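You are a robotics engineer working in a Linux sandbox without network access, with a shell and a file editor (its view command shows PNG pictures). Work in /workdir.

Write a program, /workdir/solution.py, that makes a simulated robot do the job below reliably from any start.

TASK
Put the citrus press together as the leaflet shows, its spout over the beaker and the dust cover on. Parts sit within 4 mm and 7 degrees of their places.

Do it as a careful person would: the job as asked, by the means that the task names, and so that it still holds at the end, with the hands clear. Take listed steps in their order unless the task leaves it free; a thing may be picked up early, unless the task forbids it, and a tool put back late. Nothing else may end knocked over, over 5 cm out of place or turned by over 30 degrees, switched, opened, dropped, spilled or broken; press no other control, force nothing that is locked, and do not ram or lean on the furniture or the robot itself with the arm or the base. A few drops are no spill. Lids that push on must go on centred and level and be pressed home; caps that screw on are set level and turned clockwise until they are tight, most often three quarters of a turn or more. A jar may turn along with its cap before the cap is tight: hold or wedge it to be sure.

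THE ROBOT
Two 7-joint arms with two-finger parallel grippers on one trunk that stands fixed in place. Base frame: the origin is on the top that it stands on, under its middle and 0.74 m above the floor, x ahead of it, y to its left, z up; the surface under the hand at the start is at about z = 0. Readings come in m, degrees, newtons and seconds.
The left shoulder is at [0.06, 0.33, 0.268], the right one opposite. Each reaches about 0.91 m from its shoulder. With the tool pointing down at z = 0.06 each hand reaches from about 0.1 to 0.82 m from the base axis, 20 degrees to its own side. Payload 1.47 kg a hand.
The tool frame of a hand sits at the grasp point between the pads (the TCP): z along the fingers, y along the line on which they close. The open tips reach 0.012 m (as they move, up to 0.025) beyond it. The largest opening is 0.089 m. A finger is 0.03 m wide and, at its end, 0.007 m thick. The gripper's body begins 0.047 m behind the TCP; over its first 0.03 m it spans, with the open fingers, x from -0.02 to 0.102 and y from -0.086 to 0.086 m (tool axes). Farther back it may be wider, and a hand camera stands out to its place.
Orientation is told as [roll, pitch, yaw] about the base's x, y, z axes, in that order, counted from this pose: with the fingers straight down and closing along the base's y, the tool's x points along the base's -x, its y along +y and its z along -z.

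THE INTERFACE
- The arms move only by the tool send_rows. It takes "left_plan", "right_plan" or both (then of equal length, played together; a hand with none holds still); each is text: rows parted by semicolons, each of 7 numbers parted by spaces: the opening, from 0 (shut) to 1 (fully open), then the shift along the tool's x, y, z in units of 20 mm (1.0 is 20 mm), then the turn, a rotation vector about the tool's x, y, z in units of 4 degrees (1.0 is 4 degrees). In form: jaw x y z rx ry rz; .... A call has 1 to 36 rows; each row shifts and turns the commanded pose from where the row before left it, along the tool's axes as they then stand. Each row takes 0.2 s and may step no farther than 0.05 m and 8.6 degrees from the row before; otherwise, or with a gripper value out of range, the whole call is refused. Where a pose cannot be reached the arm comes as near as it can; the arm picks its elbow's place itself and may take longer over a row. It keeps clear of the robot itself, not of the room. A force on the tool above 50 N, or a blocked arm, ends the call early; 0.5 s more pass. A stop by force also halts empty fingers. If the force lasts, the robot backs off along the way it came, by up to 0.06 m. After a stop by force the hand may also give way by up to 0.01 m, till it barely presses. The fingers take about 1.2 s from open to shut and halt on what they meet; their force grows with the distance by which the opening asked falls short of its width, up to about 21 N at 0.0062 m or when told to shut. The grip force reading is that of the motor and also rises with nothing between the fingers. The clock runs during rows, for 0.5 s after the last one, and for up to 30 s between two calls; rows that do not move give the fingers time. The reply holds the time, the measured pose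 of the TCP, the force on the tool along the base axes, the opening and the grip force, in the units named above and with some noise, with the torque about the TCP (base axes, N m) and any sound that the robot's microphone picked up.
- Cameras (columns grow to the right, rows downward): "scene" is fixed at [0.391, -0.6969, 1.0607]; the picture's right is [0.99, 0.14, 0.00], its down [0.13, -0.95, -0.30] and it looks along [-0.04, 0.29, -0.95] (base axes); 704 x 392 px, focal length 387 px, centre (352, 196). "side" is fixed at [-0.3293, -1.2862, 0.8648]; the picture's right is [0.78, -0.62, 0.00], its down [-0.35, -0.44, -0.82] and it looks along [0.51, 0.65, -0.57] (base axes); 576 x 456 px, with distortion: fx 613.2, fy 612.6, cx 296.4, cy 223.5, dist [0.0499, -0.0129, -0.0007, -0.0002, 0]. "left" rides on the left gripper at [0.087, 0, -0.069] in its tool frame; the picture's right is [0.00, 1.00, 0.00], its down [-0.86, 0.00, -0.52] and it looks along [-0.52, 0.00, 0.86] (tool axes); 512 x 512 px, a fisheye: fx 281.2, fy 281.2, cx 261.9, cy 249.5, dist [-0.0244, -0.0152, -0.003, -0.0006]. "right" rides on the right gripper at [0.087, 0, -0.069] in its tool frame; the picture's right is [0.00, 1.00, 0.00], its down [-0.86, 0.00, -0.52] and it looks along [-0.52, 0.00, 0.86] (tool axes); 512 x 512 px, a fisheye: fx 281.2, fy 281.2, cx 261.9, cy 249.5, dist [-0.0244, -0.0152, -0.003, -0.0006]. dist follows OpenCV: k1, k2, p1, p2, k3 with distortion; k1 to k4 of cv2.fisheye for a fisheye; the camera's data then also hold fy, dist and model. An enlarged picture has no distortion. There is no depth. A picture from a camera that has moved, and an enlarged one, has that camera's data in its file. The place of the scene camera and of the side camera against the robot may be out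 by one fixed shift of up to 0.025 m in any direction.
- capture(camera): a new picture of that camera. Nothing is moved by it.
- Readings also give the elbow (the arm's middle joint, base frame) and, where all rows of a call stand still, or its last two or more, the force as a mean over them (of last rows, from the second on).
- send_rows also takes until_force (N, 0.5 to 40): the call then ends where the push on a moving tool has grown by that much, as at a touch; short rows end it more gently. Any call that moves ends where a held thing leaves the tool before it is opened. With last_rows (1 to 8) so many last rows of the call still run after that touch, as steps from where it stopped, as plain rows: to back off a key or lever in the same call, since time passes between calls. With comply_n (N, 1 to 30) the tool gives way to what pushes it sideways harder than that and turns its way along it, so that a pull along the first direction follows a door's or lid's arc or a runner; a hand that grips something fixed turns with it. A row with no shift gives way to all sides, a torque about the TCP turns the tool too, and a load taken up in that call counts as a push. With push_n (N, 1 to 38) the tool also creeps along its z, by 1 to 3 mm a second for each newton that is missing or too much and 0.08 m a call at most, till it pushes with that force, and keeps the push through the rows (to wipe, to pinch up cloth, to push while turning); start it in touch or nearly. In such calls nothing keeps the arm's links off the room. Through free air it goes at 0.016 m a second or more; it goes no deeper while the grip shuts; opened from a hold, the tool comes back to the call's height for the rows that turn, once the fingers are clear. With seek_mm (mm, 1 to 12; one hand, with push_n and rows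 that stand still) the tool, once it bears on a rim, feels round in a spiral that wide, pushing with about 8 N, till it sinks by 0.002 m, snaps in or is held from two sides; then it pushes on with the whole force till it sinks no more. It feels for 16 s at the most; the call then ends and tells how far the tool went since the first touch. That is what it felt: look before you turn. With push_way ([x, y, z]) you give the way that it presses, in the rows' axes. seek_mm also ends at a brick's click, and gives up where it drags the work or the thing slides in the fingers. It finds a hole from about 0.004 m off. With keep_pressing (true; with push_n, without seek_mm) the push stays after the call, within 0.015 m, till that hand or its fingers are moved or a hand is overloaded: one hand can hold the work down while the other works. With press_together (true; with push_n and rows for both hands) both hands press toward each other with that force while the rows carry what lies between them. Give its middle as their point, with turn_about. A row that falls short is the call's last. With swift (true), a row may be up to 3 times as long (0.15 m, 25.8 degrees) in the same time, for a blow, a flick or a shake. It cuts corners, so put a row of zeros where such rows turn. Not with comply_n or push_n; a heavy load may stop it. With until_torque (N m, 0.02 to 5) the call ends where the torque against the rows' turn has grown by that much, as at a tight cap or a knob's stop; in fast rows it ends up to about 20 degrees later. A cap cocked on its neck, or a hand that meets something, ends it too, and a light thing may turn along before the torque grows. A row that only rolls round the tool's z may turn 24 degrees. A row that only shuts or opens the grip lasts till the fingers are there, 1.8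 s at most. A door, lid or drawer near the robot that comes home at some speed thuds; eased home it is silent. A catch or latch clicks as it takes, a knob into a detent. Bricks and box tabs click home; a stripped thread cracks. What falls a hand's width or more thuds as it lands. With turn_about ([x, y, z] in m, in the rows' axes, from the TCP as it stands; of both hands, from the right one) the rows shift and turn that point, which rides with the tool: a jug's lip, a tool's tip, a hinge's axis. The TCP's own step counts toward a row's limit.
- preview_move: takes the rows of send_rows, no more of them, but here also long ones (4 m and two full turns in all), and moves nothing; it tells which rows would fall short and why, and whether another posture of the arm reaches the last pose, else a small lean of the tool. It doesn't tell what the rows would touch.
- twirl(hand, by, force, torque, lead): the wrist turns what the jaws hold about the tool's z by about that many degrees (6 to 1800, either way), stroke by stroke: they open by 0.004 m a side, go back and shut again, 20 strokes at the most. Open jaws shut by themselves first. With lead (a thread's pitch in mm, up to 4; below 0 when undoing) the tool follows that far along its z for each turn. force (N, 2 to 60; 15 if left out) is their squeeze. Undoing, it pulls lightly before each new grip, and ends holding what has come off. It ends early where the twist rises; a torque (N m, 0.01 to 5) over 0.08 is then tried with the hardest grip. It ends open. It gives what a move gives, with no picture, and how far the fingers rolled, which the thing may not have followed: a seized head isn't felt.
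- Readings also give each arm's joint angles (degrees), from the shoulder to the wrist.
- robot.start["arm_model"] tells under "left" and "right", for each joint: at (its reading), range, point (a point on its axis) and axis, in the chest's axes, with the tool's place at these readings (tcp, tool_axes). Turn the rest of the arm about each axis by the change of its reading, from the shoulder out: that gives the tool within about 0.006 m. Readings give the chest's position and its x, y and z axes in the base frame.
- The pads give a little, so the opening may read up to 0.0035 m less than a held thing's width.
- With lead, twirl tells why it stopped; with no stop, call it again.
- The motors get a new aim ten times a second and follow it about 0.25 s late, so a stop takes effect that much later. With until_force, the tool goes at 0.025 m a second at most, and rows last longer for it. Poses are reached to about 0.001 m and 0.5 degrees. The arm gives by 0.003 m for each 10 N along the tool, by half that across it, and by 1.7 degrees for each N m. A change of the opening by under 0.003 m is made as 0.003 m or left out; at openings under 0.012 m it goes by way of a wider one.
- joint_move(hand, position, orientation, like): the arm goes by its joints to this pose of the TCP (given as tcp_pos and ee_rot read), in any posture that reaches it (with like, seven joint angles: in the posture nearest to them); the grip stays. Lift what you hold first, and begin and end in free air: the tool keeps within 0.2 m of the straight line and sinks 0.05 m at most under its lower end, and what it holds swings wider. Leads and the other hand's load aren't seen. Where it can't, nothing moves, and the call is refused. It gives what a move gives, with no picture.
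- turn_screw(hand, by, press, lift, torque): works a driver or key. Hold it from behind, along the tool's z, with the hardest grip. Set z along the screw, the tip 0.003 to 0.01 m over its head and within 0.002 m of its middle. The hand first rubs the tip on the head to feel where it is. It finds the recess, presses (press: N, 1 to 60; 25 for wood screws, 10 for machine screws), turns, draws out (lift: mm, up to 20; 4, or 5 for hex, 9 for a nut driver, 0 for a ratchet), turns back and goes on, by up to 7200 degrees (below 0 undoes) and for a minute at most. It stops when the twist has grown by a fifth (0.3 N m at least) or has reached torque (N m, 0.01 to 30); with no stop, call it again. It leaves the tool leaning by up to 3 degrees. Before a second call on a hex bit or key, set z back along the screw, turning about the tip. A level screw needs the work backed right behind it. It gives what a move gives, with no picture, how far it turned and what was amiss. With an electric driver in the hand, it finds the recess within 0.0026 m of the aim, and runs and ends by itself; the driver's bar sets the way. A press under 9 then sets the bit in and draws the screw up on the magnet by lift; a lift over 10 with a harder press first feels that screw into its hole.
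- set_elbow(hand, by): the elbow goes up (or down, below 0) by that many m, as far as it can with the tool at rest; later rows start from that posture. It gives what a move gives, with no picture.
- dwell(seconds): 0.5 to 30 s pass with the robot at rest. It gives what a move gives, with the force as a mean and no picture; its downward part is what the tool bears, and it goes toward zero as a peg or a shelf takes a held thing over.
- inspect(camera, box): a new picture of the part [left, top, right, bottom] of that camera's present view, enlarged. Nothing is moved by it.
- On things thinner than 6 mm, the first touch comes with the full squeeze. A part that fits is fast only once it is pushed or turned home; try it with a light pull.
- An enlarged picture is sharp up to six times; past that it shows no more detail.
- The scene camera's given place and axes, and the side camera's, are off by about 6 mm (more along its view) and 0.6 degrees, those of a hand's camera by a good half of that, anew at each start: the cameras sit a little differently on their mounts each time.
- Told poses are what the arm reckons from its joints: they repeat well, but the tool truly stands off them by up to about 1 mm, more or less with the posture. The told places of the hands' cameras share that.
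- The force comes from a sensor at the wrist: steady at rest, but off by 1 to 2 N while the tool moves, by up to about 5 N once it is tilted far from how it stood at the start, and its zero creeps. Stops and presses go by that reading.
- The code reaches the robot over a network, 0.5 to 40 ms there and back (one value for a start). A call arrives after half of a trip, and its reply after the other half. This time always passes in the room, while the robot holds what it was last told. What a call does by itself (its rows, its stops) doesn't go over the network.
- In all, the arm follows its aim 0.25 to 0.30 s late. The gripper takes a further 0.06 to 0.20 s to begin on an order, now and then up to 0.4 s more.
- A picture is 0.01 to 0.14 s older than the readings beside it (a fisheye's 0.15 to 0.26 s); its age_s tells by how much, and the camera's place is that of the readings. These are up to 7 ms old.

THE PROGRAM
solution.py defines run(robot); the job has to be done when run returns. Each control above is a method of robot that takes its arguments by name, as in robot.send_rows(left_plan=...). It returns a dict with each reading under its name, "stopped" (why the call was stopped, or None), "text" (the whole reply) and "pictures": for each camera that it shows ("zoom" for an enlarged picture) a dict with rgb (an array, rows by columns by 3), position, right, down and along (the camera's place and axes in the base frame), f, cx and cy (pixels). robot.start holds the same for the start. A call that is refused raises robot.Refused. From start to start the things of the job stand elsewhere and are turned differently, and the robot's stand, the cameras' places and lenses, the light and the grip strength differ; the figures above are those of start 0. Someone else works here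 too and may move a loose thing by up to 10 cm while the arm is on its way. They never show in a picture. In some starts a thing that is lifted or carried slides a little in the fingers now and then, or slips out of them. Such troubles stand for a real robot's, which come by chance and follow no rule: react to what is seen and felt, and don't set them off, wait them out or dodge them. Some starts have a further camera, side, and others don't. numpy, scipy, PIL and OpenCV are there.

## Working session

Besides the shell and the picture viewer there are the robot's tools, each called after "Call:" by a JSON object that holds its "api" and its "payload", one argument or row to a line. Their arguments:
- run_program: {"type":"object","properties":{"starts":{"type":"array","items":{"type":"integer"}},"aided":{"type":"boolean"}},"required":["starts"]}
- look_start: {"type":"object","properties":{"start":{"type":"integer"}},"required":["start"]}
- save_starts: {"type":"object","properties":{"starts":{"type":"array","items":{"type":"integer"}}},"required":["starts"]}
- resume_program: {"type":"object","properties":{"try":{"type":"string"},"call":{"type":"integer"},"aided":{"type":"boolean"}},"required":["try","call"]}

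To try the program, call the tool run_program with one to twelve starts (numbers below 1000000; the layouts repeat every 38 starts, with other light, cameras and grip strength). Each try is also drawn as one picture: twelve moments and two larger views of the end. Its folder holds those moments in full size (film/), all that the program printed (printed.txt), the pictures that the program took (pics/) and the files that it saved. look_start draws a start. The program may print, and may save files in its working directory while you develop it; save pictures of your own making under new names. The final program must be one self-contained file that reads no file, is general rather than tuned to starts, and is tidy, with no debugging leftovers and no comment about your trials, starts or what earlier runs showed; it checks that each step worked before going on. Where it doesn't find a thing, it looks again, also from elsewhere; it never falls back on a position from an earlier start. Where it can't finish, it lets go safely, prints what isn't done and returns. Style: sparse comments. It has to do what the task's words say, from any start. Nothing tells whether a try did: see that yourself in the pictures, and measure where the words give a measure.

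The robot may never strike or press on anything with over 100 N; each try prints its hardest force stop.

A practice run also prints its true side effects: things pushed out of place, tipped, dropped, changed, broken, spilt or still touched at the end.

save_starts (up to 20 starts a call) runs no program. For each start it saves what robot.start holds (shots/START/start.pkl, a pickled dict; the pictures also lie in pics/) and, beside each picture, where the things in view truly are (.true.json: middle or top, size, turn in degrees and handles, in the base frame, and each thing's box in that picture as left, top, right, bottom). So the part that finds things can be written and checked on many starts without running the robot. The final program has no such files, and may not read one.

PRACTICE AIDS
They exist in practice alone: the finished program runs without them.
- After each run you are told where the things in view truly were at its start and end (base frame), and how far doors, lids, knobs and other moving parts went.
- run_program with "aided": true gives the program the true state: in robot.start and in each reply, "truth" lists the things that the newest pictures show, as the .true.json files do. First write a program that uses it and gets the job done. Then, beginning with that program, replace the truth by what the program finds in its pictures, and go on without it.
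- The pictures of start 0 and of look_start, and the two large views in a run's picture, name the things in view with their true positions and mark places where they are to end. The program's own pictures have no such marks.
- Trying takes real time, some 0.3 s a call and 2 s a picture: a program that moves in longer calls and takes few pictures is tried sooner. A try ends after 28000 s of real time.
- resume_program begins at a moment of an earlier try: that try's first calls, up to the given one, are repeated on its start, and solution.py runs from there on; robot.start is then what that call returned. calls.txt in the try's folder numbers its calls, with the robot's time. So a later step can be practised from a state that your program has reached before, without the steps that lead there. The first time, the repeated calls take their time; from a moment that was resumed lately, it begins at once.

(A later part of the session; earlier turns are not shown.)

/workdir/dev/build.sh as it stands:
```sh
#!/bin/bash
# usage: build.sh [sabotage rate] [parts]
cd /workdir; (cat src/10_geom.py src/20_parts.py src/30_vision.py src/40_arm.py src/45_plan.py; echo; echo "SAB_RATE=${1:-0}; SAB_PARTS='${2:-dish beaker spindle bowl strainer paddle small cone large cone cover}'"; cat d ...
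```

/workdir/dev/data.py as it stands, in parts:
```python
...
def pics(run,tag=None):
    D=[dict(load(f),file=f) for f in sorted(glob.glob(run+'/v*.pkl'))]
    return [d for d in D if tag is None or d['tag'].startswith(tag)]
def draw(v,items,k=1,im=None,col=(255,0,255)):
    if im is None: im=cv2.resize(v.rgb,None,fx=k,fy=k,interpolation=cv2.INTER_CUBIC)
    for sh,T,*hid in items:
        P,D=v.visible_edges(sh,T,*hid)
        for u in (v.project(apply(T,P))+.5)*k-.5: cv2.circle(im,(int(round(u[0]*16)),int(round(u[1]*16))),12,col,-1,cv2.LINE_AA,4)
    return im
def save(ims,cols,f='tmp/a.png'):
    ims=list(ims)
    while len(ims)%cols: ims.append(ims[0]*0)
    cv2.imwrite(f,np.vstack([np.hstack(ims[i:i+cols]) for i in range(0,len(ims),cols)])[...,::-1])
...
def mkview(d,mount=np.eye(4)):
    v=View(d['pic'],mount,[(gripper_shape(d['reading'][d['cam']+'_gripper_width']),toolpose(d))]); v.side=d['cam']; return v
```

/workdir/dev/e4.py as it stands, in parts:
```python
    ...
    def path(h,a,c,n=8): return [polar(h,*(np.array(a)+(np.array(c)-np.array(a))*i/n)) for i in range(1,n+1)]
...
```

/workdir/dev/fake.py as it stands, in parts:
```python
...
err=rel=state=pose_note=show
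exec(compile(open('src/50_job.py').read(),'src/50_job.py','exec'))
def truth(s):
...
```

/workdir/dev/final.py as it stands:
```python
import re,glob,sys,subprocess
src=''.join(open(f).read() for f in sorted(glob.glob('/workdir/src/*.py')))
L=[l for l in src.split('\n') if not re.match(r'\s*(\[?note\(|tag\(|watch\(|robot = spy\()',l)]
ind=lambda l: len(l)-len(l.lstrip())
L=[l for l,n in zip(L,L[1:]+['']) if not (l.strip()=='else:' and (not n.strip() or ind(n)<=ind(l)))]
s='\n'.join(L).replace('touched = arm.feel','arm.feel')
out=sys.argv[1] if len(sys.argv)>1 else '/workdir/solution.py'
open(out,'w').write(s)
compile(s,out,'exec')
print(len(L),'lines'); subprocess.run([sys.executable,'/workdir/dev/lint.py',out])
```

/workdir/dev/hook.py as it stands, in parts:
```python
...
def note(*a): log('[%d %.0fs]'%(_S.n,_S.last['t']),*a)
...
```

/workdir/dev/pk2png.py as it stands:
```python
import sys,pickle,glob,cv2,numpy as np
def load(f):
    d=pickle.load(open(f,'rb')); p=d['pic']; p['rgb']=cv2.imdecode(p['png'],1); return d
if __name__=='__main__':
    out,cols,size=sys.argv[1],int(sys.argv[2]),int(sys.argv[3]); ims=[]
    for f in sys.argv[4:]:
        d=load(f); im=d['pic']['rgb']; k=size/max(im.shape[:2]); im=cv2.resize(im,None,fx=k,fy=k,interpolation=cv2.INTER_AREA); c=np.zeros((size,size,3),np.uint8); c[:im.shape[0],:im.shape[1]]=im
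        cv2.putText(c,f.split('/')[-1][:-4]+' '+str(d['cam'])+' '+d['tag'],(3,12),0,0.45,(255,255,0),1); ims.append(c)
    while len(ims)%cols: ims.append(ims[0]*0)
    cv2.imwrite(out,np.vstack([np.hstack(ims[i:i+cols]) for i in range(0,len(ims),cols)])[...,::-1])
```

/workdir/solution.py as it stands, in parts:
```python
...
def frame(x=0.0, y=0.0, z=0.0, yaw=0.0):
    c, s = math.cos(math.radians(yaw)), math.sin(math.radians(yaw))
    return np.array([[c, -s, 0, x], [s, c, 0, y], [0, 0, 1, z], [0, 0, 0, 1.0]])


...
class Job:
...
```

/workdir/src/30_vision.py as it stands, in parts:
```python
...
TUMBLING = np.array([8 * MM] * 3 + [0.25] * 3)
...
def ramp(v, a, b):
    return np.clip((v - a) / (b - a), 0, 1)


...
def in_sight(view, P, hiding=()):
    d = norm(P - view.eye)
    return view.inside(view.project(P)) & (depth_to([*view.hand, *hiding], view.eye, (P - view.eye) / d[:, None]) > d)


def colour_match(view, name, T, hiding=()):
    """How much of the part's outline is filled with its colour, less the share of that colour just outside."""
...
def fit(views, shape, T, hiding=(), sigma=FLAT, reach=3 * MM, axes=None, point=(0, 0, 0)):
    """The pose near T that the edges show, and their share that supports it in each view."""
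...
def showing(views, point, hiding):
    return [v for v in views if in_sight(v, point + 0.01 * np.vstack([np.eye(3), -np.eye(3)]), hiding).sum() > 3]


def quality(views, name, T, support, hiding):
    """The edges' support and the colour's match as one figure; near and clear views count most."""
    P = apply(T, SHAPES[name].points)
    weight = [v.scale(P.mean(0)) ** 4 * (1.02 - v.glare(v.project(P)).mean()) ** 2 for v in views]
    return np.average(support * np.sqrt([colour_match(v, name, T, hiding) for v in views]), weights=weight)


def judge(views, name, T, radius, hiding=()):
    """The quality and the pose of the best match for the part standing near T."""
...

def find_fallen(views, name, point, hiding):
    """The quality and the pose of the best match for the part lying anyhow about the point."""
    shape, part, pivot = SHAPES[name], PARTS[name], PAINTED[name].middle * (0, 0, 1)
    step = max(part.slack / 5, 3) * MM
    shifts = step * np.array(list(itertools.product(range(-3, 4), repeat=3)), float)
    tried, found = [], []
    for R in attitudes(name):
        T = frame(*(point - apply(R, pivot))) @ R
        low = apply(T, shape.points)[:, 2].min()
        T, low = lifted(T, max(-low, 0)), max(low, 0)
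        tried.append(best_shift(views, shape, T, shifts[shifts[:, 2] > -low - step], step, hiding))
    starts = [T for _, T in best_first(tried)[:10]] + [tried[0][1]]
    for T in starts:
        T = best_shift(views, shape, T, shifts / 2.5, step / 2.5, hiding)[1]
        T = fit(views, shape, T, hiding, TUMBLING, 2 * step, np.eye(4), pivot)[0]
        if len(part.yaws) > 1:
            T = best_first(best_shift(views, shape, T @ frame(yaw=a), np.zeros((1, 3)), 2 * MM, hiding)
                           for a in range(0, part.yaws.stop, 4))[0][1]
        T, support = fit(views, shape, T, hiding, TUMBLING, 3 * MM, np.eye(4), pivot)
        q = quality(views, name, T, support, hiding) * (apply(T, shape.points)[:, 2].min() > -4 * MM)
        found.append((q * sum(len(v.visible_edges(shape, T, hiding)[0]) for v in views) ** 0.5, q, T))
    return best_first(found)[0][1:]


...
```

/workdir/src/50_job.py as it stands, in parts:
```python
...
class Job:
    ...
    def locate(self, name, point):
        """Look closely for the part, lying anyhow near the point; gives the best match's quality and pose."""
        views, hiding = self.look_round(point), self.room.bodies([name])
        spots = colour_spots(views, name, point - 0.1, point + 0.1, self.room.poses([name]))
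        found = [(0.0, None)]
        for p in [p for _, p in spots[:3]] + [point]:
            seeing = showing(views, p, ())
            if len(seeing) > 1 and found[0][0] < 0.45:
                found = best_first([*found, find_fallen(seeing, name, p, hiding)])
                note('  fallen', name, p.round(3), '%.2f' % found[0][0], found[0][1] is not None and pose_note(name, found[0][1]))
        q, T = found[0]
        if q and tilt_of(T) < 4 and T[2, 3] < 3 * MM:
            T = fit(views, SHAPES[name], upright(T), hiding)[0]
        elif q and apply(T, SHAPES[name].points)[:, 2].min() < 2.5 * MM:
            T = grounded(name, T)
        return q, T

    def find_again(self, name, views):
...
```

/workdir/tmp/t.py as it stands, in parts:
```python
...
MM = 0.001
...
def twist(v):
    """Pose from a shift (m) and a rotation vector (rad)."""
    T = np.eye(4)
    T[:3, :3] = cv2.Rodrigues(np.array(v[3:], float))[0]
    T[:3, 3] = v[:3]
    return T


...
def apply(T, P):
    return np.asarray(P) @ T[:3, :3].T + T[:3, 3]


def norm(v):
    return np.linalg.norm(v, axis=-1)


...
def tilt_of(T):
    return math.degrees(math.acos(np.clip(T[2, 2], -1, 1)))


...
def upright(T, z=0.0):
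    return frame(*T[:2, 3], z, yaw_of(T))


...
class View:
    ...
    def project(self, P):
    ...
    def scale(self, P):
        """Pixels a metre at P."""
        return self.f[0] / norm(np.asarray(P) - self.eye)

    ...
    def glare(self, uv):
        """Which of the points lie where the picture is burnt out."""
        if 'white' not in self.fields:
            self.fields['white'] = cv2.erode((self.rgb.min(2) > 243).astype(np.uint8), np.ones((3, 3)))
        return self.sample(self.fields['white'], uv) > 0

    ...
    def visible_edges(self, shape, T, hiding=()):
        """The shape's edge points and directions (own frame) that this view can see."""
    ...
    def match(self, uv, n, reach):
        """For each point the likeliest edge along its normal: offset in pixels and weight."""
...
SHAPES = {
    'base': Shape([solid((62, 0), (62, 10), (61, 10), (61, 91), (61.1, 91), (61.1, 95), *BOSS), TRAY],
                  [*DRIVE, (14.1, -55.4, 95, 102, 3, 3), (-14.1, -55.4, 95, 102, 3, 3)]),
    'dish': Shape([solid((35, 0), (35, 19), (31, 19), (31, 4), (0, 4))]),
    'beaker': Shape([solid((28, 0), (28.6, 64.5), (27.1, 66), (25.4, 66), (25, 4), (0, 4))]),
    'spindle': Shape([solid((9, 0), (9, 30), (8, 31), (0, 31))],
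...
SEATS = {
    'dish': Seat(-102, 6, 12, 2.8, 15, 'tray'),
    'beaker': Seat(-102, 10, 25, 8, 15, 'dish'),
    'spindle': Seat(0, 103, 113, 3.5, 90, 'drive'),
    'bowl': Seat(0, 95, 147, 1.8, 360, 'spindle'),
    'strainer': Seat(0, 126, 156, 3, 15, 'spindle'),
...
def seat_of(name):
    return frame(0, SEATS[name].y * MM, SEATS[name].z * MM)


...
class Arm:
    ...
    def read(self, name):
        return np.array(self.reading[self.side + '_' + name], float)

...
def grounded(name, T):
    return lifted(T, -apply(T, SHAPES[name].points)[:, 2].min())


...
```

```bash
cd /workdir; python3 dev/final.py; for r in runs/037_start115 runs/037_start81; do echo == $r; sed -n '/PLANTED/,$p' $r/log.txt | grep -E "PLANTED|MISHAP|spots|LOCATED|fallen|WAY|STOP|force" | cut -c1-160 | awk '!/fallen/ || (++n%3==0)' | head -34; done
```

```text
1922 lines
== runs/037_start115
[219 363s] NOTE PLANTED small cone
[219 363s] MISHAP Mishap('no hand can take the small cone') 
[242 393s] spots small cone [(0.41, 0.44, 0.62, 0.05), (0.24, 0.55, 0.72, 0.03), (0.18, 0.44, 0.7, 0.01), (0.16, 0.39, 0.7, 0.01)] [0.44 0.62 0.02]
[253 416s]   fallen small cone [0.45 0.72 0.01] 0.28 at [444. 617.  59.] z40.9..86.6 tilt 152
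[266 460s]   fallen small cone [0.55 0.72 0.03] 0.17 at [440. 616.  18.] z-3.3..37.4 tilt 7
[279 500s]   fallen small cone [0.54 0.72 0.05] 0.24 at [435. 616.  78.] z55.0..97.5 tilt 12
[279 500s] LOCATED small cone 0.28 at [444. 617.  59.] z40.9..86.6 tilt 152
[279 500s] MISHAP Mishap('no hand can take the small cone') 
[302 560s] spots small cone [(0.18, 0.38, 0.7, 0.01), (0.17, 0.31, -0.12, 0.01), (0.17, 0.44, 0.62, 0.05), (0.16, 0.44, 0.9, 0.02)] [0.44 0.62 0.06]
[315 588s]   fallen small cone [0.44 0.6  0.05] 0.37 at [446. 614.  49.] z31.5..77.1 tilt 154
[315 588s]   fallen small cone [0.38 0.7  0.01] 0.37 at [446. 614.  49.] z31.5..77.1 tilt 154
[315 588s] LOCATED small cone 0.37 at [446. 614.  49.] z31.5..77.1 tilt 154
[315 588s] MISHAP Mishap('no hand can take the small cone') 
[358 679s] spots small cone [(0.19, 0.44, 0.62, 0.06), (0.18, 0.31, -0.12, 0.01), (0.17, 0.45, 0.76, 0.01), (0.14, 0.34, 0.71, 0.01)] [0.45 0.61 0.05]
[369 710s]   fallen small cone [0.44 0.62 0.06] 0.28 at [443. 617.  57.] z38.5..84.0 tilt 155
[382 749s] LOCATED small cone 0.52 at [ 309. -122.   21.] z0.0..39.8 tilt 4
[382 749s] WAY small cone 2.1 left 0 40 [0.24 0.01]
[404 790s] WAY small cone 0.3 left 0 40 False
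[448 854s] NOTE PLANTED large cone
[448 854s] MISHAP Mishap('no hand can take the large cone') 
[471 883s] spots large cone [(0.4, 0.26, 0.71, 0.04), (0.12, 0.36, 0.93, 0.02), (0.11, 0.42, 0.93, 0.02), (0.09, 0.4, 0.8, 0.12)] [0.25 0.71 0.02]
[484 910s]   fallen large cone [0.36 0.81 0.13] 0.18 at [254. 696.  50.] z27.6..83.6 tilt 155
[497 947s]   fallen large cone [0.38 0.93 0.02] 0.09 at [363. 941.  36.] z7.7..64.7 tilt 90
[497 947s]   fallen large cone [0.36 0.93 0.02] 0.09 at [363. 941.  36.] z7.7..64.7 tilt 90
[510 982s]   fallen large cone [0.3  0.7  0.13] 0.07 at [418. 886.  78.] z56.3..114.3 tilt 117
[510 982s] MISHAP Mishap('the large cone was not found') 
[533 1030s] spots large cone [(0.2, 0.15, 0.08, 0.01), (0.16, 0.55, 0.67, 0.03), (0.16, 0.26, 0.71, 0.04), (0.14, 0.34, 1.0, 0.05)] [0.25 0.71 0.02]
[544 1056s] LOCATED large cone 0.51 at [151.  79.  27.] z0.0..50.5 tilt 5
[544 1056s] WAY large cone 2.1 right 0 57 [0.18 0.09]
[566 1098s] WAY large cone 0.3 left 0 57 False
[593 1146s] WAY cover 0.0 left 0 26 False
== runs/037_start81
[217 342s] NOTE PLANTED small cone
[217 342s] MISHAP Mishap('no hand can take the small cone') 
[240 372s] spots small cone [(0.41, 0.44, 0.62, 0.05), (0.25, 0.55, 0.72, 0.03), (0.18, 0.44, 0.7, 0.01), (0.15, 0.43, 0.55, 0.12)] [0.44 0.62 0.02]
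[251 395s]   fallen small cone [0.34 0.72 0.05] 0.28 at [430. 613.  57.] z40.4..86.4 tilt 143
[264 439s]   fallen small cone [0.55 0.72 0.03] 0.19 at [439. 616.  18.] z-2.7..37.1 tilt 4
[277 476s]   fallen small cone [0.54 0.72 0.04] 0.22 at [440. 622.  71.] z40.6..86.9 tilt 45
[290 520s]   fallen small cone [0.44 0.61 0.05] 0.36 at [442. 619.  57.] z39.0..84.7 tilt 152
[290 520s]   fallen small cone [0.43 0.55 0.12] 0.36 at [442. 619.  57.] z39.0..84.7 tilt 152
[290 520s] LOCATED small cone 0.36 at [442. 619.  57.] z39.0..84.7 tilt 152
[290 520s] MISHAP Mishap('no hand can take the small cone') 
[313 577s] spots small cone [(0.41, 0.44, 0.62, 0.03), (0.25, 0.55, 0.72, 0.03), (0.18, 0.44, 0.7, 0.01), (0.15, 0.38, 0.7, 0.01)] [0.44 0.62 0.06]
[326 605s]   fallen small cone [0.34 0.72 0.06] 0.25 at [442. 619.  56.] z37.9..83.3 tilt 155
[339 649s]   fallen small cone [0.55 0.72 0.03] 0.18 at [439. 616.  18.] z-2.6..37.1 tilt 4
[352 691s]   fallen small cone [0.44 0.62 0.06] 0.22 at [431. 613.  74.] z47.6..92.3 tilt 21
[352 691s]   fallen small cone [0.44 0.7  0.01] 0.22 at [431. 613.  74.] z47.6..92.3 tilt 21
[365 736s] LOCATED small cone 0.45 at [437. 608.  49.] z31.2..76.8 tilt 153
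[365 736s] MISHAP Mishap('no hand can take the small cone') 
[408 810s] spots small cone [(0.48, 0.44, 0.62, 0.06), (0.19, 0.55, 0.72, 0.03), (0.19, 0.44, 0.7, 0.01), (0.15, 0.38, 0.7, 0.01)] [0.44 0.61 0.05]
[419 840s]   fallen small cone [0.54 0.72 0.05] 0.28 at [432. 615.  58.] z40.2..86.1 tilt 150
[432 884s]   fallen small cone [0.45 0.62 0.03] 0.20 at [438. 615.  19.] z-0.8..37.7 tilt 1
[445 922s]   fallen small cone [0.44 0.61 0.05] 0.30 at [436. 609.  47.] z28.4..73.4 tilt 158
[445 922s]   fallen small cone [0.44 0.7  0.01] 0.30 at [436. 609.  47.] z28.4..73.4 tilt 158
[445 922s] LOCATED small cone 0.30 at [436. 609.  47.] z28.4..73.4 tilt 158
[445 922s] MISHAP Mishap('no hand can take the small cone') 
[488 1016s] spots small cone [(0.19, 0.44, 0.62, 0.06), (0.18, 0.2, -0.02, 0.01), (0.14, 0.34, 0.71, 0.01), (0.13, 0.43, 0.9, 0.02)] [0.44 0.61 0.05]
[499 1046s]   fallen small cone [0.34 0.72 0.06] 0.27 at [442. 618.  55.] z36.8..82.3 tilt 154
[512 1090s] LOCATED small cone 0.52 at [198. -24.  22.] z0.0..41.1 tilt 8
[512 1090s] WAY small cone 2.2 left 0 40 [ 0.28 -0.03]
[534 1130s] WAY small cone 0.2 right 0 40 False
[561 1175s] NOTE PLANTED large cone
[561 1175s] MISHAP Mishap('no hand can take the large cone') 
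[584 1204s] spots large cone [(0.34, 0.26, 0.7, 0.05), (0.13, 0.36, 0.93, 0.02), (0.11, 0.42, 0.94, 0.01), (0.1, 0.38, 0.74, 0.16)] [0.25 0.71 0.02]
[595 1226s]   fallen large cone [0.26 0.7  0.04] 0.19 at [263. 692.  42.] z22.1..79.1 tilt 137
[595 1226s]   fallen large cone [0.26 0.7  0.05] 0.19 at [263. 692.  42.] z22.1..79.1 tilt 137
```

```bash
cd /workdir && python3 - <<'E'
def sub(p,a,b):
    s=open(p).read()
    assert s.count(a)==1,(p,a,s.count(a)); open(p,'w').write(s.replace(a,b))
V='src/30_vision.py'; J='src/50_job.py'
sub(V,"""        q = quality(views, name, T, support, hiding) * (apply(T, shape.points)[:, 2].min() > -4 * MM)
""","""        q = quality(views, name, T, support, hiding) * footing(shape, T, hiding)
""")
sub(V,"""def find_fallen(views""","""def footing(shape, T, bodies):
    \"\"\"1 for a pose on the table or by one of the bodies, less for one in the air, 0 for one sunk in the table.\"\"\"
    low, middle = apply(T, shape.points)[:, 2].min(), apply(T, shape.middle)
    borne = low < 6 * MM or any(norm(apply(U, s.middle) - middle) < s.radius + shape.radius for s, U in bodies)
    return 0.0 if low < -4 * MM else 1.0 if borne else 0.5


def find_fallen(views""")
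sub(J,"""        if q and tilt_of(T) < 4 and T[2, 3] < 3 * MM:
            T = fit(views, SHAPES[name], upright(T), hiding)[0]
        elif q and apply(T, SHAPES[name].points)[:, 2].min() < 2.5 * MM:
            T = grounded(name, T)
        return q, T
""","""        low = apply(T, SHAPES[name].points)[:, 2].min() if q else math.inf
        if low < 3 * MM and tilt_of(T) < 12:
            level, U = judge(views, name, upright(T), 4 * MM, hiding)
            note('  level', name, '%.2f/%.2f' % (level, q), 'tilt %.0f' % tilt_of(T))
            if level > (0.7 if tilt_of(T) < 4 else 0.88) * q:
                return q, U
        return q, grounded(name, T) if low < 2.5 * MM else T
""")
E
grep -n "def locate" -A22 src/50_job.py; cat > dev/e16.py <<'E'
exec(open('dev/data.py').read())
import re
# upright against free pose for every logged find that lies nearly flat on the table
for run in sorted(glob.glob('runs/0[23]*')):
    if not os.path.exists(run+'/log.txt'): continue
    for l in open(run+'/log.txt'):
        m=re.match(r'\[(\d+) \S+ LOCATED ([a-z ]+) (\S+) at \[\s*(\S+)\s+(\S+)\s+(\S+)\] z(\S+)\.\.\S+ tilt (\d+)(.*)',l)
        if m and 0<int(m[8])<30: print(run[5:],l.strip()[:170])
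E
python3 dev/e16.py
```

```text
223:    def locate(self, name, point):
224-        """Look closely for the part, lying anyhow near the point; gives the best match's quality and pose."""
225-        views, hiding = self.look_round(point), self.room.bodies([name])
226-        spots = colour_spots(views, name, point - 0.1, point + 0.1, self.room.poses([name]))
227-        found = [(0.0, None)]
228-        for p in [p for _, p in spots[:3]] + [point]:
229-            seeing = showing(views, p, ())
230-            if len(seeing) > 1 and found[0][0] < 0.45:
231-                found = best_first([*found, find_fallen(seeing, name, p, hiding)])
232-                note('  fallen', name, p.round(3), '%.2f' % found[0][0], found[0][1] is not None and pose_note(name, found[0][1]))
233-        q, T = found[0]
234-        low = apply(T, SHAPES[name].points)[:, 2].min() if q else math.inf
235-        if low < 3 * MM and tilt_of(T) < 12:
236-            level, U = judge(views, name, upright(T), 4 * MM, hiding)
237-            note('  level', name, '%.2f/%.2f' % (level, q), 'tilt %.0f' % tilt_of(T))
238-            if level > (0.7 if tilt_of(T) < 4 else 0.88) * q:
239-                return q, U
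240-        return q, grounded(name, T) if low < 2.5 * MM else T
241-
242-    def find_again(self, name, views):
243-        """Look for a part where its colour shows: near its last place, and farther off with each search in vain."""
244-        room, last, searched = self.room, self.whereabouts[name], self.searched[name]
245-
021_start79 [157 295s] LOCATED dish 0.69 at [282.  82.  17.] z-1.0..34.7 tilt 14 TRUE [0.283, 0.082, 0.018] z[-0.003, 0.038] tilt 15 yaw 113.0
021_start79 [523 1004s] LOCATED bowl 0.53 at [406.  29. 123.] z103.2..146.0 tilt 3 TRUE [0.405, 0.029, 0.121] z[0.094, 0.148] tilt 3 yaw -94.0
037_start115 [382 749s] LOCATED small cone 0.52 at [ 309. -122.   21.] z0.0..39.8 tilt 4
037_start115 [544 1056s] LOCATED large cone 0.51 at [151.  79.  27.] z0.0..50.5 tilt 5
037_start81 [512 1090s] LOCATED small cone 0.52 at [198. -24.  22.] z0.0..41.1 tilt 8
```

```bash
cd /workdir && dev/build.sh 0.25 "dish beaker spindle small cone large cone"; cat >> solution.py <<'E'

_bring = Job.bring
_FALSE = {'small cone': (0.44, 0.62)}
def _b(self, name, aside=False):
    if name in _FALSE:
        self.room.loose[name] = frame(*_FALSE.pop(name)); note('NOTE PLANTED', name)
    return _bring(self, name, aside)
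Job.bring = _b
E
```

```text
2050 solution.py
```

Call:
{"api": "run_program", "payload": {
  "starts": [81,39]
}}

```text
start 81: the program ran to its end; ended at 1210 s after 653 calls; force stops 0; side effects: none; picture: runs/038_start81/film.png
truly, at the start (base frame, m): citrus press base middle [0.361, 0.139, 0.057], turned 122.0 degrees; drip dish middle [0.169, 0.078, 0.01], turned 178.0 degrees; juice beaker middle [0.303, -0.099, 0.033], turned 169.0 degrees; drive spindle middle [0.208, 0.313, 0.027], turned 98.0 degrees; spouted juice bowl middle [0.5, 0.361, 0.023], turned 78.0 degrees; pulp strainer middle [0.295, 0.357, 0.015], turned -92.0 degrees; pulp paddle middle [0.355, -0.315, 0.006], turned 179.0 degrees; small reamer cone middle [0.197, -0.026, 0.019], turned -58.0 degrees; large reamer cone middle [0.254, -0.218, 0.024], turned -19.0 degrees; dust cover middle [0.435, -0.099, 0.043], turned -64.0 degrees; leaflet middle [0.634, -0.17, 0.133], turned -90.0 degrees
truly, at the end (base frame, m): citrus press base middle [0.361, 0.139, 0.057], turned 122.0 degrees; drip dish middle [0.414, 0.172, 0.016], turned 104.0 degrees; juice beaker middle [0.414, 0.172, 0.043], turned -162.0 degrees; drive spindle middle [0.327, 0.118, 0.129], turned 121.0 degrees; spouted juice bowl middle [0.343, 0.128, 0.118], turned 122.0 degrees; pulp strainer middle [0.327, 0.118, 0.141], turned -76.0 degrees; pulp paddle middle [0.327, 0.118, 0.14], turned -58.0 degrees; small reamer cone middle [0.327, 0.119, 0.165], turned -59.0 degrees; large reamer cone middle [0.327, 0.119, 0.173], turned 12.0 degrees; dust cover middle [0.327, 0.118, 0.183], turned -65.0 degrees; brown mailer right front ear middle [0.021, -0.809, 0.002], turned to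 -0.0 degrees (shut 90.0, open 0.0); brown mailer front wall middle [0.02, -0.7, 0.002], turned to 0.0 degrees (shut 90.0, open 0.0); brown mailer right wall top middle [0.103, -0.851, 0.002], turned to 0.0 degrees (shut 90.0, open 0.0); brown mailer right outer wall middle [0.103, -0.818, 0.002], turned to -0.0 degrees (shut 90.0, open 0.0)
truly, parts that move: brown mailer front wall turns from 90 (shut) to 0 (open) degrees: 0 at the start, 0 to 0 on the way, 0 at the end; brown mailer right outer wall turns from 90 (shut) to 0 (open) degrees: -0 at the start, -0 to -0 on the way, -0 at the end; brown mailer left back ear turns from 90 (shut) to 0 (open) degrees: 0 at the start, 0 to 0 on the way, 0 at the end; brown mailer left lid wing turns from 90 (shut) to 0 (open) degrees: 0 at the start, 0 to 0 on the way, 0 at the end; brown mailer left outer wall turns from 90 (shut) to 0 (open) degrees: -0 at the start, -0 to -0 on the way, -0 at the end; brown mailer left wall top turns from 90 (shut) to 0 (open) degrees: 0 at the start, 0 to 0 on the way, 0 at the end; brown mailer left inner wall turns from 90 (shut) to 0 (open) degrees: 0 at the start, 0 to 0 on the way, 0 at the end; brown mailer right front ear turns from 90 (shut) to 0 (open) degrees: -0 at the start, -0 to -0 on the way, -0 at the end
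Looking again: the beaker slipped out of the fingers.
Looking again: the spindle slipped out of the fingers.
Looking again: the paddle is not where it was.
Looking again: no hand can take the small cone.
Looking again: the small cone was not found.

start 39: the program ran to its end; ended at 1469 s after 738 calls; force stops 0; side effects: none; picture: runs/038_start39/film.png
truly, at the start (base frame, m): citrus press base middle [0.388, 0.099, 0.057], turned -96.0 degrees; drip dish middle [0.255, 0.222, 0.01], turned -92.0 degrees; juice beaker middle [0.096, -0.081, 0.033], turned -68.0 degrees; drive spindle middle [0.268, -0.244, 0.027], turned 83.0 degrees; spouted juice bowl middle [0.508, 0.265, 0.023], turned -82.0 degrees; pulp strainer middle [0.217, 0.367, 0.015], turned -126.0 degrees; pulp paddle middle [0.38, -0.254, 0.006], turned -173.0 degrees; small reamer cone middle [0.309, -0.121, 0.019], turned -18.0 degrees; large reamer cone middle [0.151, 0.076, 0.024], turned -92.0 degrees; dust cover middle [0.445, -0.1, 0.043], turned -94.0 degrees; leaflet middle [0.64, -0.148, 0.133], turned -90.0 degrees
truly, at the end (base frame, m): citrus press base middle [0.388, 0.099, 0.057], turned -96.0 degrees; drip dish middle [0.326, 0.105, 0.016], turned -24.0 degrees; juice beaker middle [0.326, 0.105, 0.043], turned 86.0 degrees; drive spindle middle [0.428, 0.094, 0.129], turned 174.0 degrees; spouted juice bowl middle [0.409, 0.097, 0.118], turned -96.0 degrees; pulp strainer middle [0.427, 0.094, 0.141], turned 151.0 degrees; pulp paddle middle [0.428, 0.094, 0.14], turned -97.0 degrees; small reamer cone middle [0.428, 0.094, 0.165], turned -97.0 degrees; large reamer cone middle [0.428, 0.093, 0.173], turned -60.0 degrees; dust cover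 middle [0.427, 0.093, 0.183], turned -85.0 degrees; brown mailer right front ear middle [0.021, -0.809, 0.002], turned to -0.0 degrees (shut 90.0, open 0.0); brown mailer front wall middle [0.02, -0.7, 0.002], turned to 0.0 degrees (shut 90.0, open 0.0); brown mailer right wall top middle [0.103, -0.851, 0.002], turned to 0.0 degrees (shut 90.0, open 0.0); leaflet middle [0.64, -0.148, 0.133], turned -90.0 degrees; brown mailer right outer wall middle [0.103, -0.818, 0.002], turned to -0.0 degrees (shut 90.0, open 0.0); brown mailer right inner wall middle [0.103, -0.883, 0.002], turned to 0.0 degrees (shut 90.0, open 0.0)
truly, parts that move: brown mailer right front ear turns from 90 (shut) to 0 (open) degrees: -0 at the start, -0 to -0 on the way, -0 at the end; brown mailer front wall turns from 90 (shut) to 0 (open) degrees: 0 at the start, 0 to 0 on the way, 0 at the end; brown mailer right wall top turns from 90 (shut) to 0 (open) degrees: 0 at the start, 0 to 0 on the way, 0 at the end; brown mailer right outer wall turns from 90 (shut) to 0 (open) degrees: -0 at the start, -0 to -0 on the way, -0 at the end; brown mailer right inner wall turns from 90 (shut) to 0 (open) degrees: 0 at the start, 0 to 0 on the way, 0 at the end; brown mailer left back ear turns from 90 (shut) to 0 (open) degrees: 0 at the start, 0 to 0 on the way, 0 at the end; brown mailer left lid wing turns from 90 (shut) to 0 (open) degrees: 0 at the start, 0 to 0 on the way, 0 at the end; brown mailer left outer wall turns from 90 (shut) to 0 (open) degrees: -0 at the start, -0 to -0 on the way, -0 at the end
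Looking again: no hand can take the small cone.
Looking again: the small cone was not found.
Looking again: the small cone slipped out of the fingers.
Looking again: the small cone was not found.
Looking again: the large cone slipped out of the fingers.
```

```bash
cd /workdir; python3 dev/final.py; for r in runs/038_start81 runs/038_start39; do echo == $r; grep -E "PLANTED|SABOT|MISHAP|spots|LOCATED|level|STOP|force" $r/log.txt | cut -c1-165; done; grep -A16 "SABOTAGE small" runs/038_start39/log.txt | head -0; sed -n '/small cone slipped/,/LOCATED/p' runs/038_start39/log.txt | grep fallen | cut -c1-130
```

```text
1930 lines
== runs/038_start81
[84 136s] NOTE SABOTAGE beaker 3 18
[85 140s] MISHAP Mishap('the beaker slipped out of the fingers') 
[109 169s] spots beaker [(0.45, 0.32, 0.02, 0.05), (0.11, 0.34, -0.08, 0.16), (0.09, 0.36, -0.14, 0.24), (0.05, 0.36, 0.14, 0.22)] [0.34 0.   0.03]
[122 210s] LOCATED beaker 0.58 at [320.  23.  29.] z0.0..57.8 tilt 89
[228 405s] NOTE SABOTAGE spindle 7 20
[229 409s] MISHAP Mishap('the spindle slipped out of the fingers') 
[253 440s] spots spindle [(0.32, 0.32, 0.34, 0.02), (0.24, 0.3, 0.3, 0.01), (0.21, 0.37, 0.18, 0.01), (0.21, 0.3, 0.2, 0.18)] [0.33 0.25 0.03]
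[266 475s] LOCATED spindle 0.53 at [330. 335.  31.] z3.8..56.6 tilt 30
[375 645s] MISHAP Mishap('the paddle is not where it was') 
[398 675s] spots paddle [(0.44, 0.3, -0.29, 0.01), (0.12, 0.28, -0.19, 0.14), (0.07, 0.67, -0.19, 0.14), (0.04, 0.72, -0.16, 0.08)] [ 0.35 -0.31  0.01]
[409 700s]   level paddle 0.59/0.60 tilt 1
[409 700s] LOCATED paddle 0.60 at [ 300. -293.    6.] z0.0..12.0 tilt 0
[434 774s] NOTE PLANTED small cone
[434 774s] MISHAP Mishap('no hand can take the small cone') 
[457 803s] spots small cone [(0.41, 0.44, 0.62, 0.05), (0.24, 0.55, 0.73, 0.03), (0.19, 0.44, 0.7, 0.01), (0.16, 0.38, 0.7, 0.01)] [0.44 0.62 0.02]
[481 873s]   level small cone 0.20/0.19 tilt 5
[507 957s] MISHAP Mishap('the small cone was not found') 
[530 1005s] spots small cone [(0.23, 0.2, -0.02, 0.01), (0.18, 0.44, 0.9, 0.02), (0.17, 0.43, 0.55, 0.12), (0.17, 0.44, 0.62, 0.05)] [0.44 0.62 0.02]
[541 1029s]   level small cone 0.50/0.55 tilt 5
[541 1029s] LOCATED small cone 0.55 at [197. -26.  19.] z0.0..38.0 tilt 0
== runs/038_start39
[215 360s] NOTE PLANTED small cone
[215 360s] MISHAP Mishap('no hand can take the small cone') 
[238 390s] spots small cone [(0.41, 0.44, 0.62, 0.05), (0.25, 0.55, 0.72, 0.03), (0.19, 0.45, 0.7, 0.01), (0.16, 0.39, 0.7, 0.01)] [0.44 0.62 0.02]
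[262 455s]   level small cone 0.19/0.19 tilt 4
[288 539s] MISHAP Mishap('the small cone was not found') 
[311 586s] spots small cone [(0.22, 0.31, -0.12, 0.01), (0.18, 0.44, 0.9, 0.02), (0.18, 0.45, 0.78, 0.01), (0.17, 0.44, 0.62, 0.05)] [0.44 0.62 0.02]
[322 610s]   level small cone 0.55/0.58 tilt 1
[322 610s] LOCATED small cone 0.58 at [ 310. -121.   19.] z0.0..38.0 tilt 0
[338 638s] NOTE SABOTAGE small cone 7 16
[339 642s] MISHAP Mishap('the small cone slipped out of the fingers') 
[383 703s] spots small cone [(0.43, 0.38, 0.01, 0.01), (0.12, 0.61, -0.3, 0.12), (0.1, 0.44, 0.62, 0.06), (0.09, 0.45, 0.77, 0.01)] [0.39 0.07 0.02]
[435 856s] MISHAP Mishap('the small cone was not found') 
[478 945s] spots small cone [(0.17, 0.38, 0.01, 0.01), (0.12, 0.42, 0.91, 0.01), (0.11, 0.35, 0.91, 0.01), (0.09, 0.55, 0.72, 0.03)] [0.39 0.07 0.02]
[528 1083s]   level small cone 0.17/0.17 tilt 5
[528 1083s] LOCATED small cone 0.27 at [379.  21.  16.] z0.0..46.1 tilt 114
[632 1289s] NOTE SABOTAGE large cone 13 17
[633 1295s] MISHAP Mishap('the large cone slipped out of the fingers') 
[657 1326s] spots large cone [(0.17, 0.29, -0.22, 0.01), (0.09, 0.57, 0.0, 0.04), (0.08, 0.35, 0.04, 0.22), (0.06, 0.32, -0.08, 0.12)] [0.41 0.07 0.02]
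[670 1355s]   level large cone 0.45/0.48 tilt 2
[670 1355s] LOCATED large cone 0.48 at [ 293. -218.   24.] z0.0..48.0 tilt 0
[394 735s]   fallen small cone [0.38 0.01 0.01] 0.13 at [381.  12.  27.] z4.3..45.9 tilt 9
[394 735s]   fallen small cone [0.38 0.01 0.01] 0.13 at [381.  12.  27.] z4.3..45.9 tilt 9
[407 766s]   fallen small cone [ 0.61 -0.3   0.12] 0.04 at [ 605. -302.  120.] z94.9..143.0 tilt 88
[407 766s]   fallen small cone [ 0.64 -0.34  0.01] 0.04 at [ 605. -302.  120.] z94.9..143.0 tilt 88
[407 766s]   fallen small cone [ 0.64 -0.25  0.01] 0.04 at [ 626. -256.   22.] z5.1..51.2 tilt 113
[407 766s]   fallen small cone [ 0.61 -0.3   0.12] 0.04 at [ 626. -256.   22.] z5.1..51.2 tilt 113
[422 810s]   fallen small cone [0.44 0.62 0.06] 0.14 at [444. 619.  56.] z38.0..83.3 tilt 155
[422 810s]   fallen small cone [0.54 0.72 0.06] 0.14 at [444. 619.  56.] z38.0..83.3 tilt 155
[422 810s]   fallen small cone [0.34 0.72 0.05] 0.14 at [444. 619.  56.] z38.0..83.3 tilt 155
[422 810s]   fallen small cone [0.44 0.62 0.06] 0.14 at [444. 619.  56.] z38.0..83.3 tilt 155
[435 856s]   fallen small cone [0.55 0.72 0.04] 0.19 at [547. 726.  28.] z-0.1..47.0 tilt 75
[435 856s]   fallen small cone [0.35 0.72 0.06] 0.19 at [547. 726.  28.] z-0.1..47.0 tilt 75
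[435 856s]   fallen small cone [0.35 0.82 0.06] 0.19 at [547. 726.  28.] z-0.1..47.0 tilt 75
[435 856s]   fallen small cone [0.45 0.77 0.01] 0.19 at [547. 726.  28.] z-0.1..47.0 tilt 75
[489 976s]   fallen small cone [0.38 0.01 0.02] 0.27 at [379.  21.  13.] z-3.2..43.0 tilt 114
[489 976s]   fallen small cone [0.38 0.01 0.01] 0.27 at [379.  21.  13.] z-3.2..43.0 tilt 114
[502 1009s]   fallen small cone [0.42 0.94 0.03] 0.11 at [431. 934.  19.] z3.6..49.4 tilt 139
[502 1009s]   fallen small cone [0.45 0.84 0.02] 0.11 at [431. 934.  19.] z3.6..49.4 tilt 139
[502 1009s]   fallen small cone [0.38 0.94 0.01] 0.11 at [431. 934.  19.] z3.6..49.4 tilt 139
[502 1009s]   fallen small cone [0.42 0.91 0.01] 0.11 at [431. 934.  19.] z3.6..49.4 tilt 139
[515 1046s]   fallen small cone [0.45 0.85 0.03] 0.12 at [457. 848.  31.] z0.6..46.7 tilt 64
[515 1046s]   fallen small cone [0.45 0.81 0.02] 0.12 at [457. 848.  31.] z0.6..46.7 tilt 64
[515 1046s]   fallen small cone [0.35 0.91 0.01] 0.12 at [457. 848.  31.] z0.6..46.7 tilt 64
[528 1083s]   fallen small cone [0.45 0.62 0.04] 0.17 at [440. 618.  18.] z-3.4..36.7 tilt 5
[528 1083s]   fallen small cone [0.55 0.73 0.02] 0.17 at [440. 618.  18.] z-3.4..36.7 tilt 5
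[528 1083s]   fallen small cone [0.55 0.72 0.03] 0.17 at [440. 618.  18.] z-3.4..36.7 tilt 5
```

```bash
cd /workdir && grep -E "calibrated|track|press " runs/038_start39/log.txt | tail -12 | cut -c1-140; cat > dev/e17.py <<'E'
exec(open('dev/data.py').read())
import re
run='runs/038_start39'; L=open(run+'/log.txt').read(); M={}
for s,t in re.findall(r'calibrated (\w+) \[.*?\] \((.*?)\)',L):
    v=np.array([float(x) for x in t.replace('|',' ').split()]); M[s]=twist([*(v[:3]*MM),*np.radians(v[3:])])
B=frame(0.388,0.099,0,-96)@frame(0,0.04)
bodies=[(SHAPES['base'],B)]+[(SHAPES[n],B@seat_of(n)) for n in list(SEATS)[:6]]
name='small cone'; ims=[]
for lo,hi in ((383,394),(478,489)):
    D=[d for d in pics(run,'round') if lo<int(d['file'][-8:-4])<=hi]
    V=[mkview(d,M[d['cam']]) for d in D]
    p=np.array([0.38,0.014,0.015]); S=showing(V,p,())
    q,T=find_fallen(S,name,p,bodies); T,sup=fit(S,SHAPES[name],T,bodies,TUMBLING,MM)
    print(len(V),len(S),q,tilt_of(T),apply(T,SHAPES[name].points)[:,2].min(),sup,[round(colour_match(v,name,T,bodies),2) for v in S],[len(v.visible_edges(SHAPES[name],T,bodies)[0]) for v in S])
    for v in (V*2)[:3]:
        im=draw(v,[(SHAPES[name],T,bodies)],4); u=(v.project(p)*4).astype(int)
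        im=cv2.copyMakeBorder(im,200,200,200,200,0); ims.append(im[u[1]:u[1]+400,u[0]:u[0]+400])
save(ims,3)
E
python3 dev/e17.py
```

```text
[181 302s] press 0.63/0.64 (0.3 0.3 0.0|0.0 0.0 0.1) 
[208 346s] press 0.69/0.69 (1.5 -0.2 0.0|0.0 0.0 0.0) 
[238 390s] track [0.46 0.38 0.37 0.42 0.4 ] [0.46 0.38 0.37 0.42 0.4 ] (-0.9 0.1 0.0|0.0 0.0 -0.0) 
[311 586s] track [0.39 0.41 0.39 0.46 0.41] [0.39 0.41 0.39 0.46 0.41] (-0.9 0.2 0.0|0.0 0.0 -0.0) 
[363 673s] track [0.47 0.38 0.39 0.42 0.39] [0.47 0.38 0.39 0.42 0.39] (-0.8 0.2 0.0|0.0 0.0 0.0) 
[383 703s] track [0.47 0.39 0.39 0.42 0.39 0.41 0.39 0.42 0.47 0.41 0.31] [0.47 0.39 0.39 0.42 0.39 0.41 0.39 0.42 0.47 0.41 0.31] (-0.9 0.2
[458 907s] track [0.39 0.42 0.41 0.46 0.37] [0.39 0.42 0.41 0.46 0.37] (-0.9 0.2 0.0|0.0 0.0 0.1) 
[478 945s] track [0.37 0.42 0.42 0.46 0.37 0.48 0.41 0.33 0.42 0.4  0.44] [0.37 0.42 0.42 0.46 0.37 0.48 0.41 0.33 0.42 0.4  0.44] (-1.0 0.1
[592 1228s] press 0.76/0.76 (0.2 0.1 0.0|0.0 0.0 0.0) 
[657 1326s] track [0.46 0.38 0.4  0.35 0.48] [0.46 0.38 0.4  0.35 0.48] (-1.3 0.2 0.0|0.0 0.0 0.1) 
[690 1395s] press 0.55/0.55 (-3.0 0.4 0.0|0.0 0.0 0.2) 
[715 1432s] press 0.55/0.56 (-0.2 -0.4 0.0|0.0 0.0 0.0) 
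3 3 0.130654257105269 9.106741884502878 0.005030958558715668 [0.352 0.    0.268] [np.float64(0.93), 0.0, np.float64(0.78)] [157, 0, 154]
3 3 0.26213929686486254 114.40357077496041 -0.0031214207499408557 [0.61  0.585 0.   ] [np.float64(0.99), np.float64(0.99), 0.0] [131, 124, 0]
```

View /workdir/tmp/a.png

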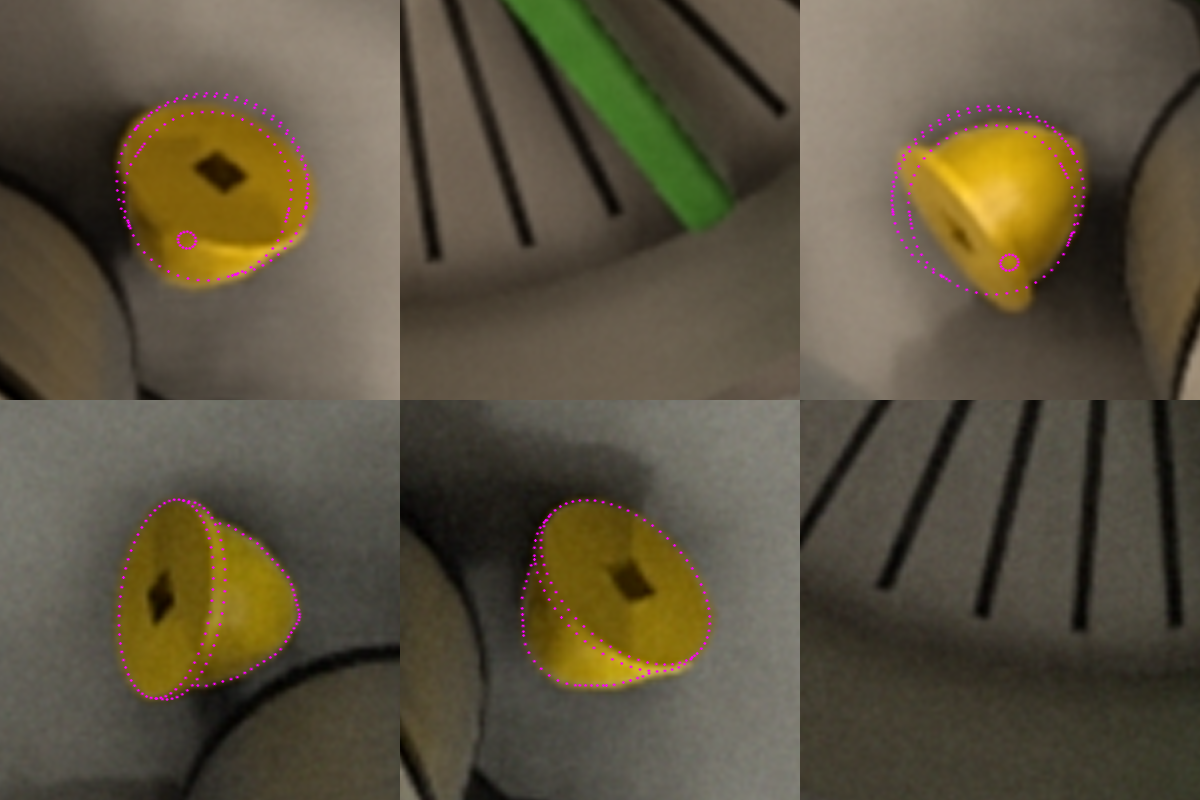

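```bash
cd /workdir && python3 - <<'E'
def sub(p,a,b):
    s=open(p).read()
    assert s.count(a)==1,(p,a,s.count(a)); open(p,'w').write(s.replace(a,b))
V='src/30_vision.py'
sub(V,"""    weight = [v.scale(P.mean(0)) ** 4 * (1.02 - v.glare(v.project(P)).mean()) ** 2 for v in views]
""","""    weight = [v.scale(P.mean(0)) ** 4 * (1.02 - v.glare(v.project(P)).mean()) ** 2
              * (0.05 + in_sight(v, P[::7], hiding).mean()) for v in views]
""")
sub(V,"""    \"\"\"1 for a pose on the table or by one of the bodies, less for one in the air, 0 for one sunk in the table.\"\"\"""",
"""    \"\"\"1 for a pose on the table or by one of the bodies, less for one in the air or sunk in the table.\"\"\"""")
sub(V,"""    return 0.0 if low < -4 * MM else 1.0 if borne else 0.5
""","""    return ramp(low, -11 * MM, -4 * MM) if borne else 0.5
""")
E
python3 dev/e17.py
```

```text
3 3 0.2766644717972924 9.106741884502878 0.005030958558715668 [0.352 0.    0.268] [np.float64(0.93), 0.0, np.float64(0.78)] [157, 0, 154]
3 3 0.5595765094048843 114.40357077496041 -0.0031214207499408557 [0.61  0.585 0.   ] [np.float64(0.99), np.float64(0.99), 0.0] [131, 124, 0]
```

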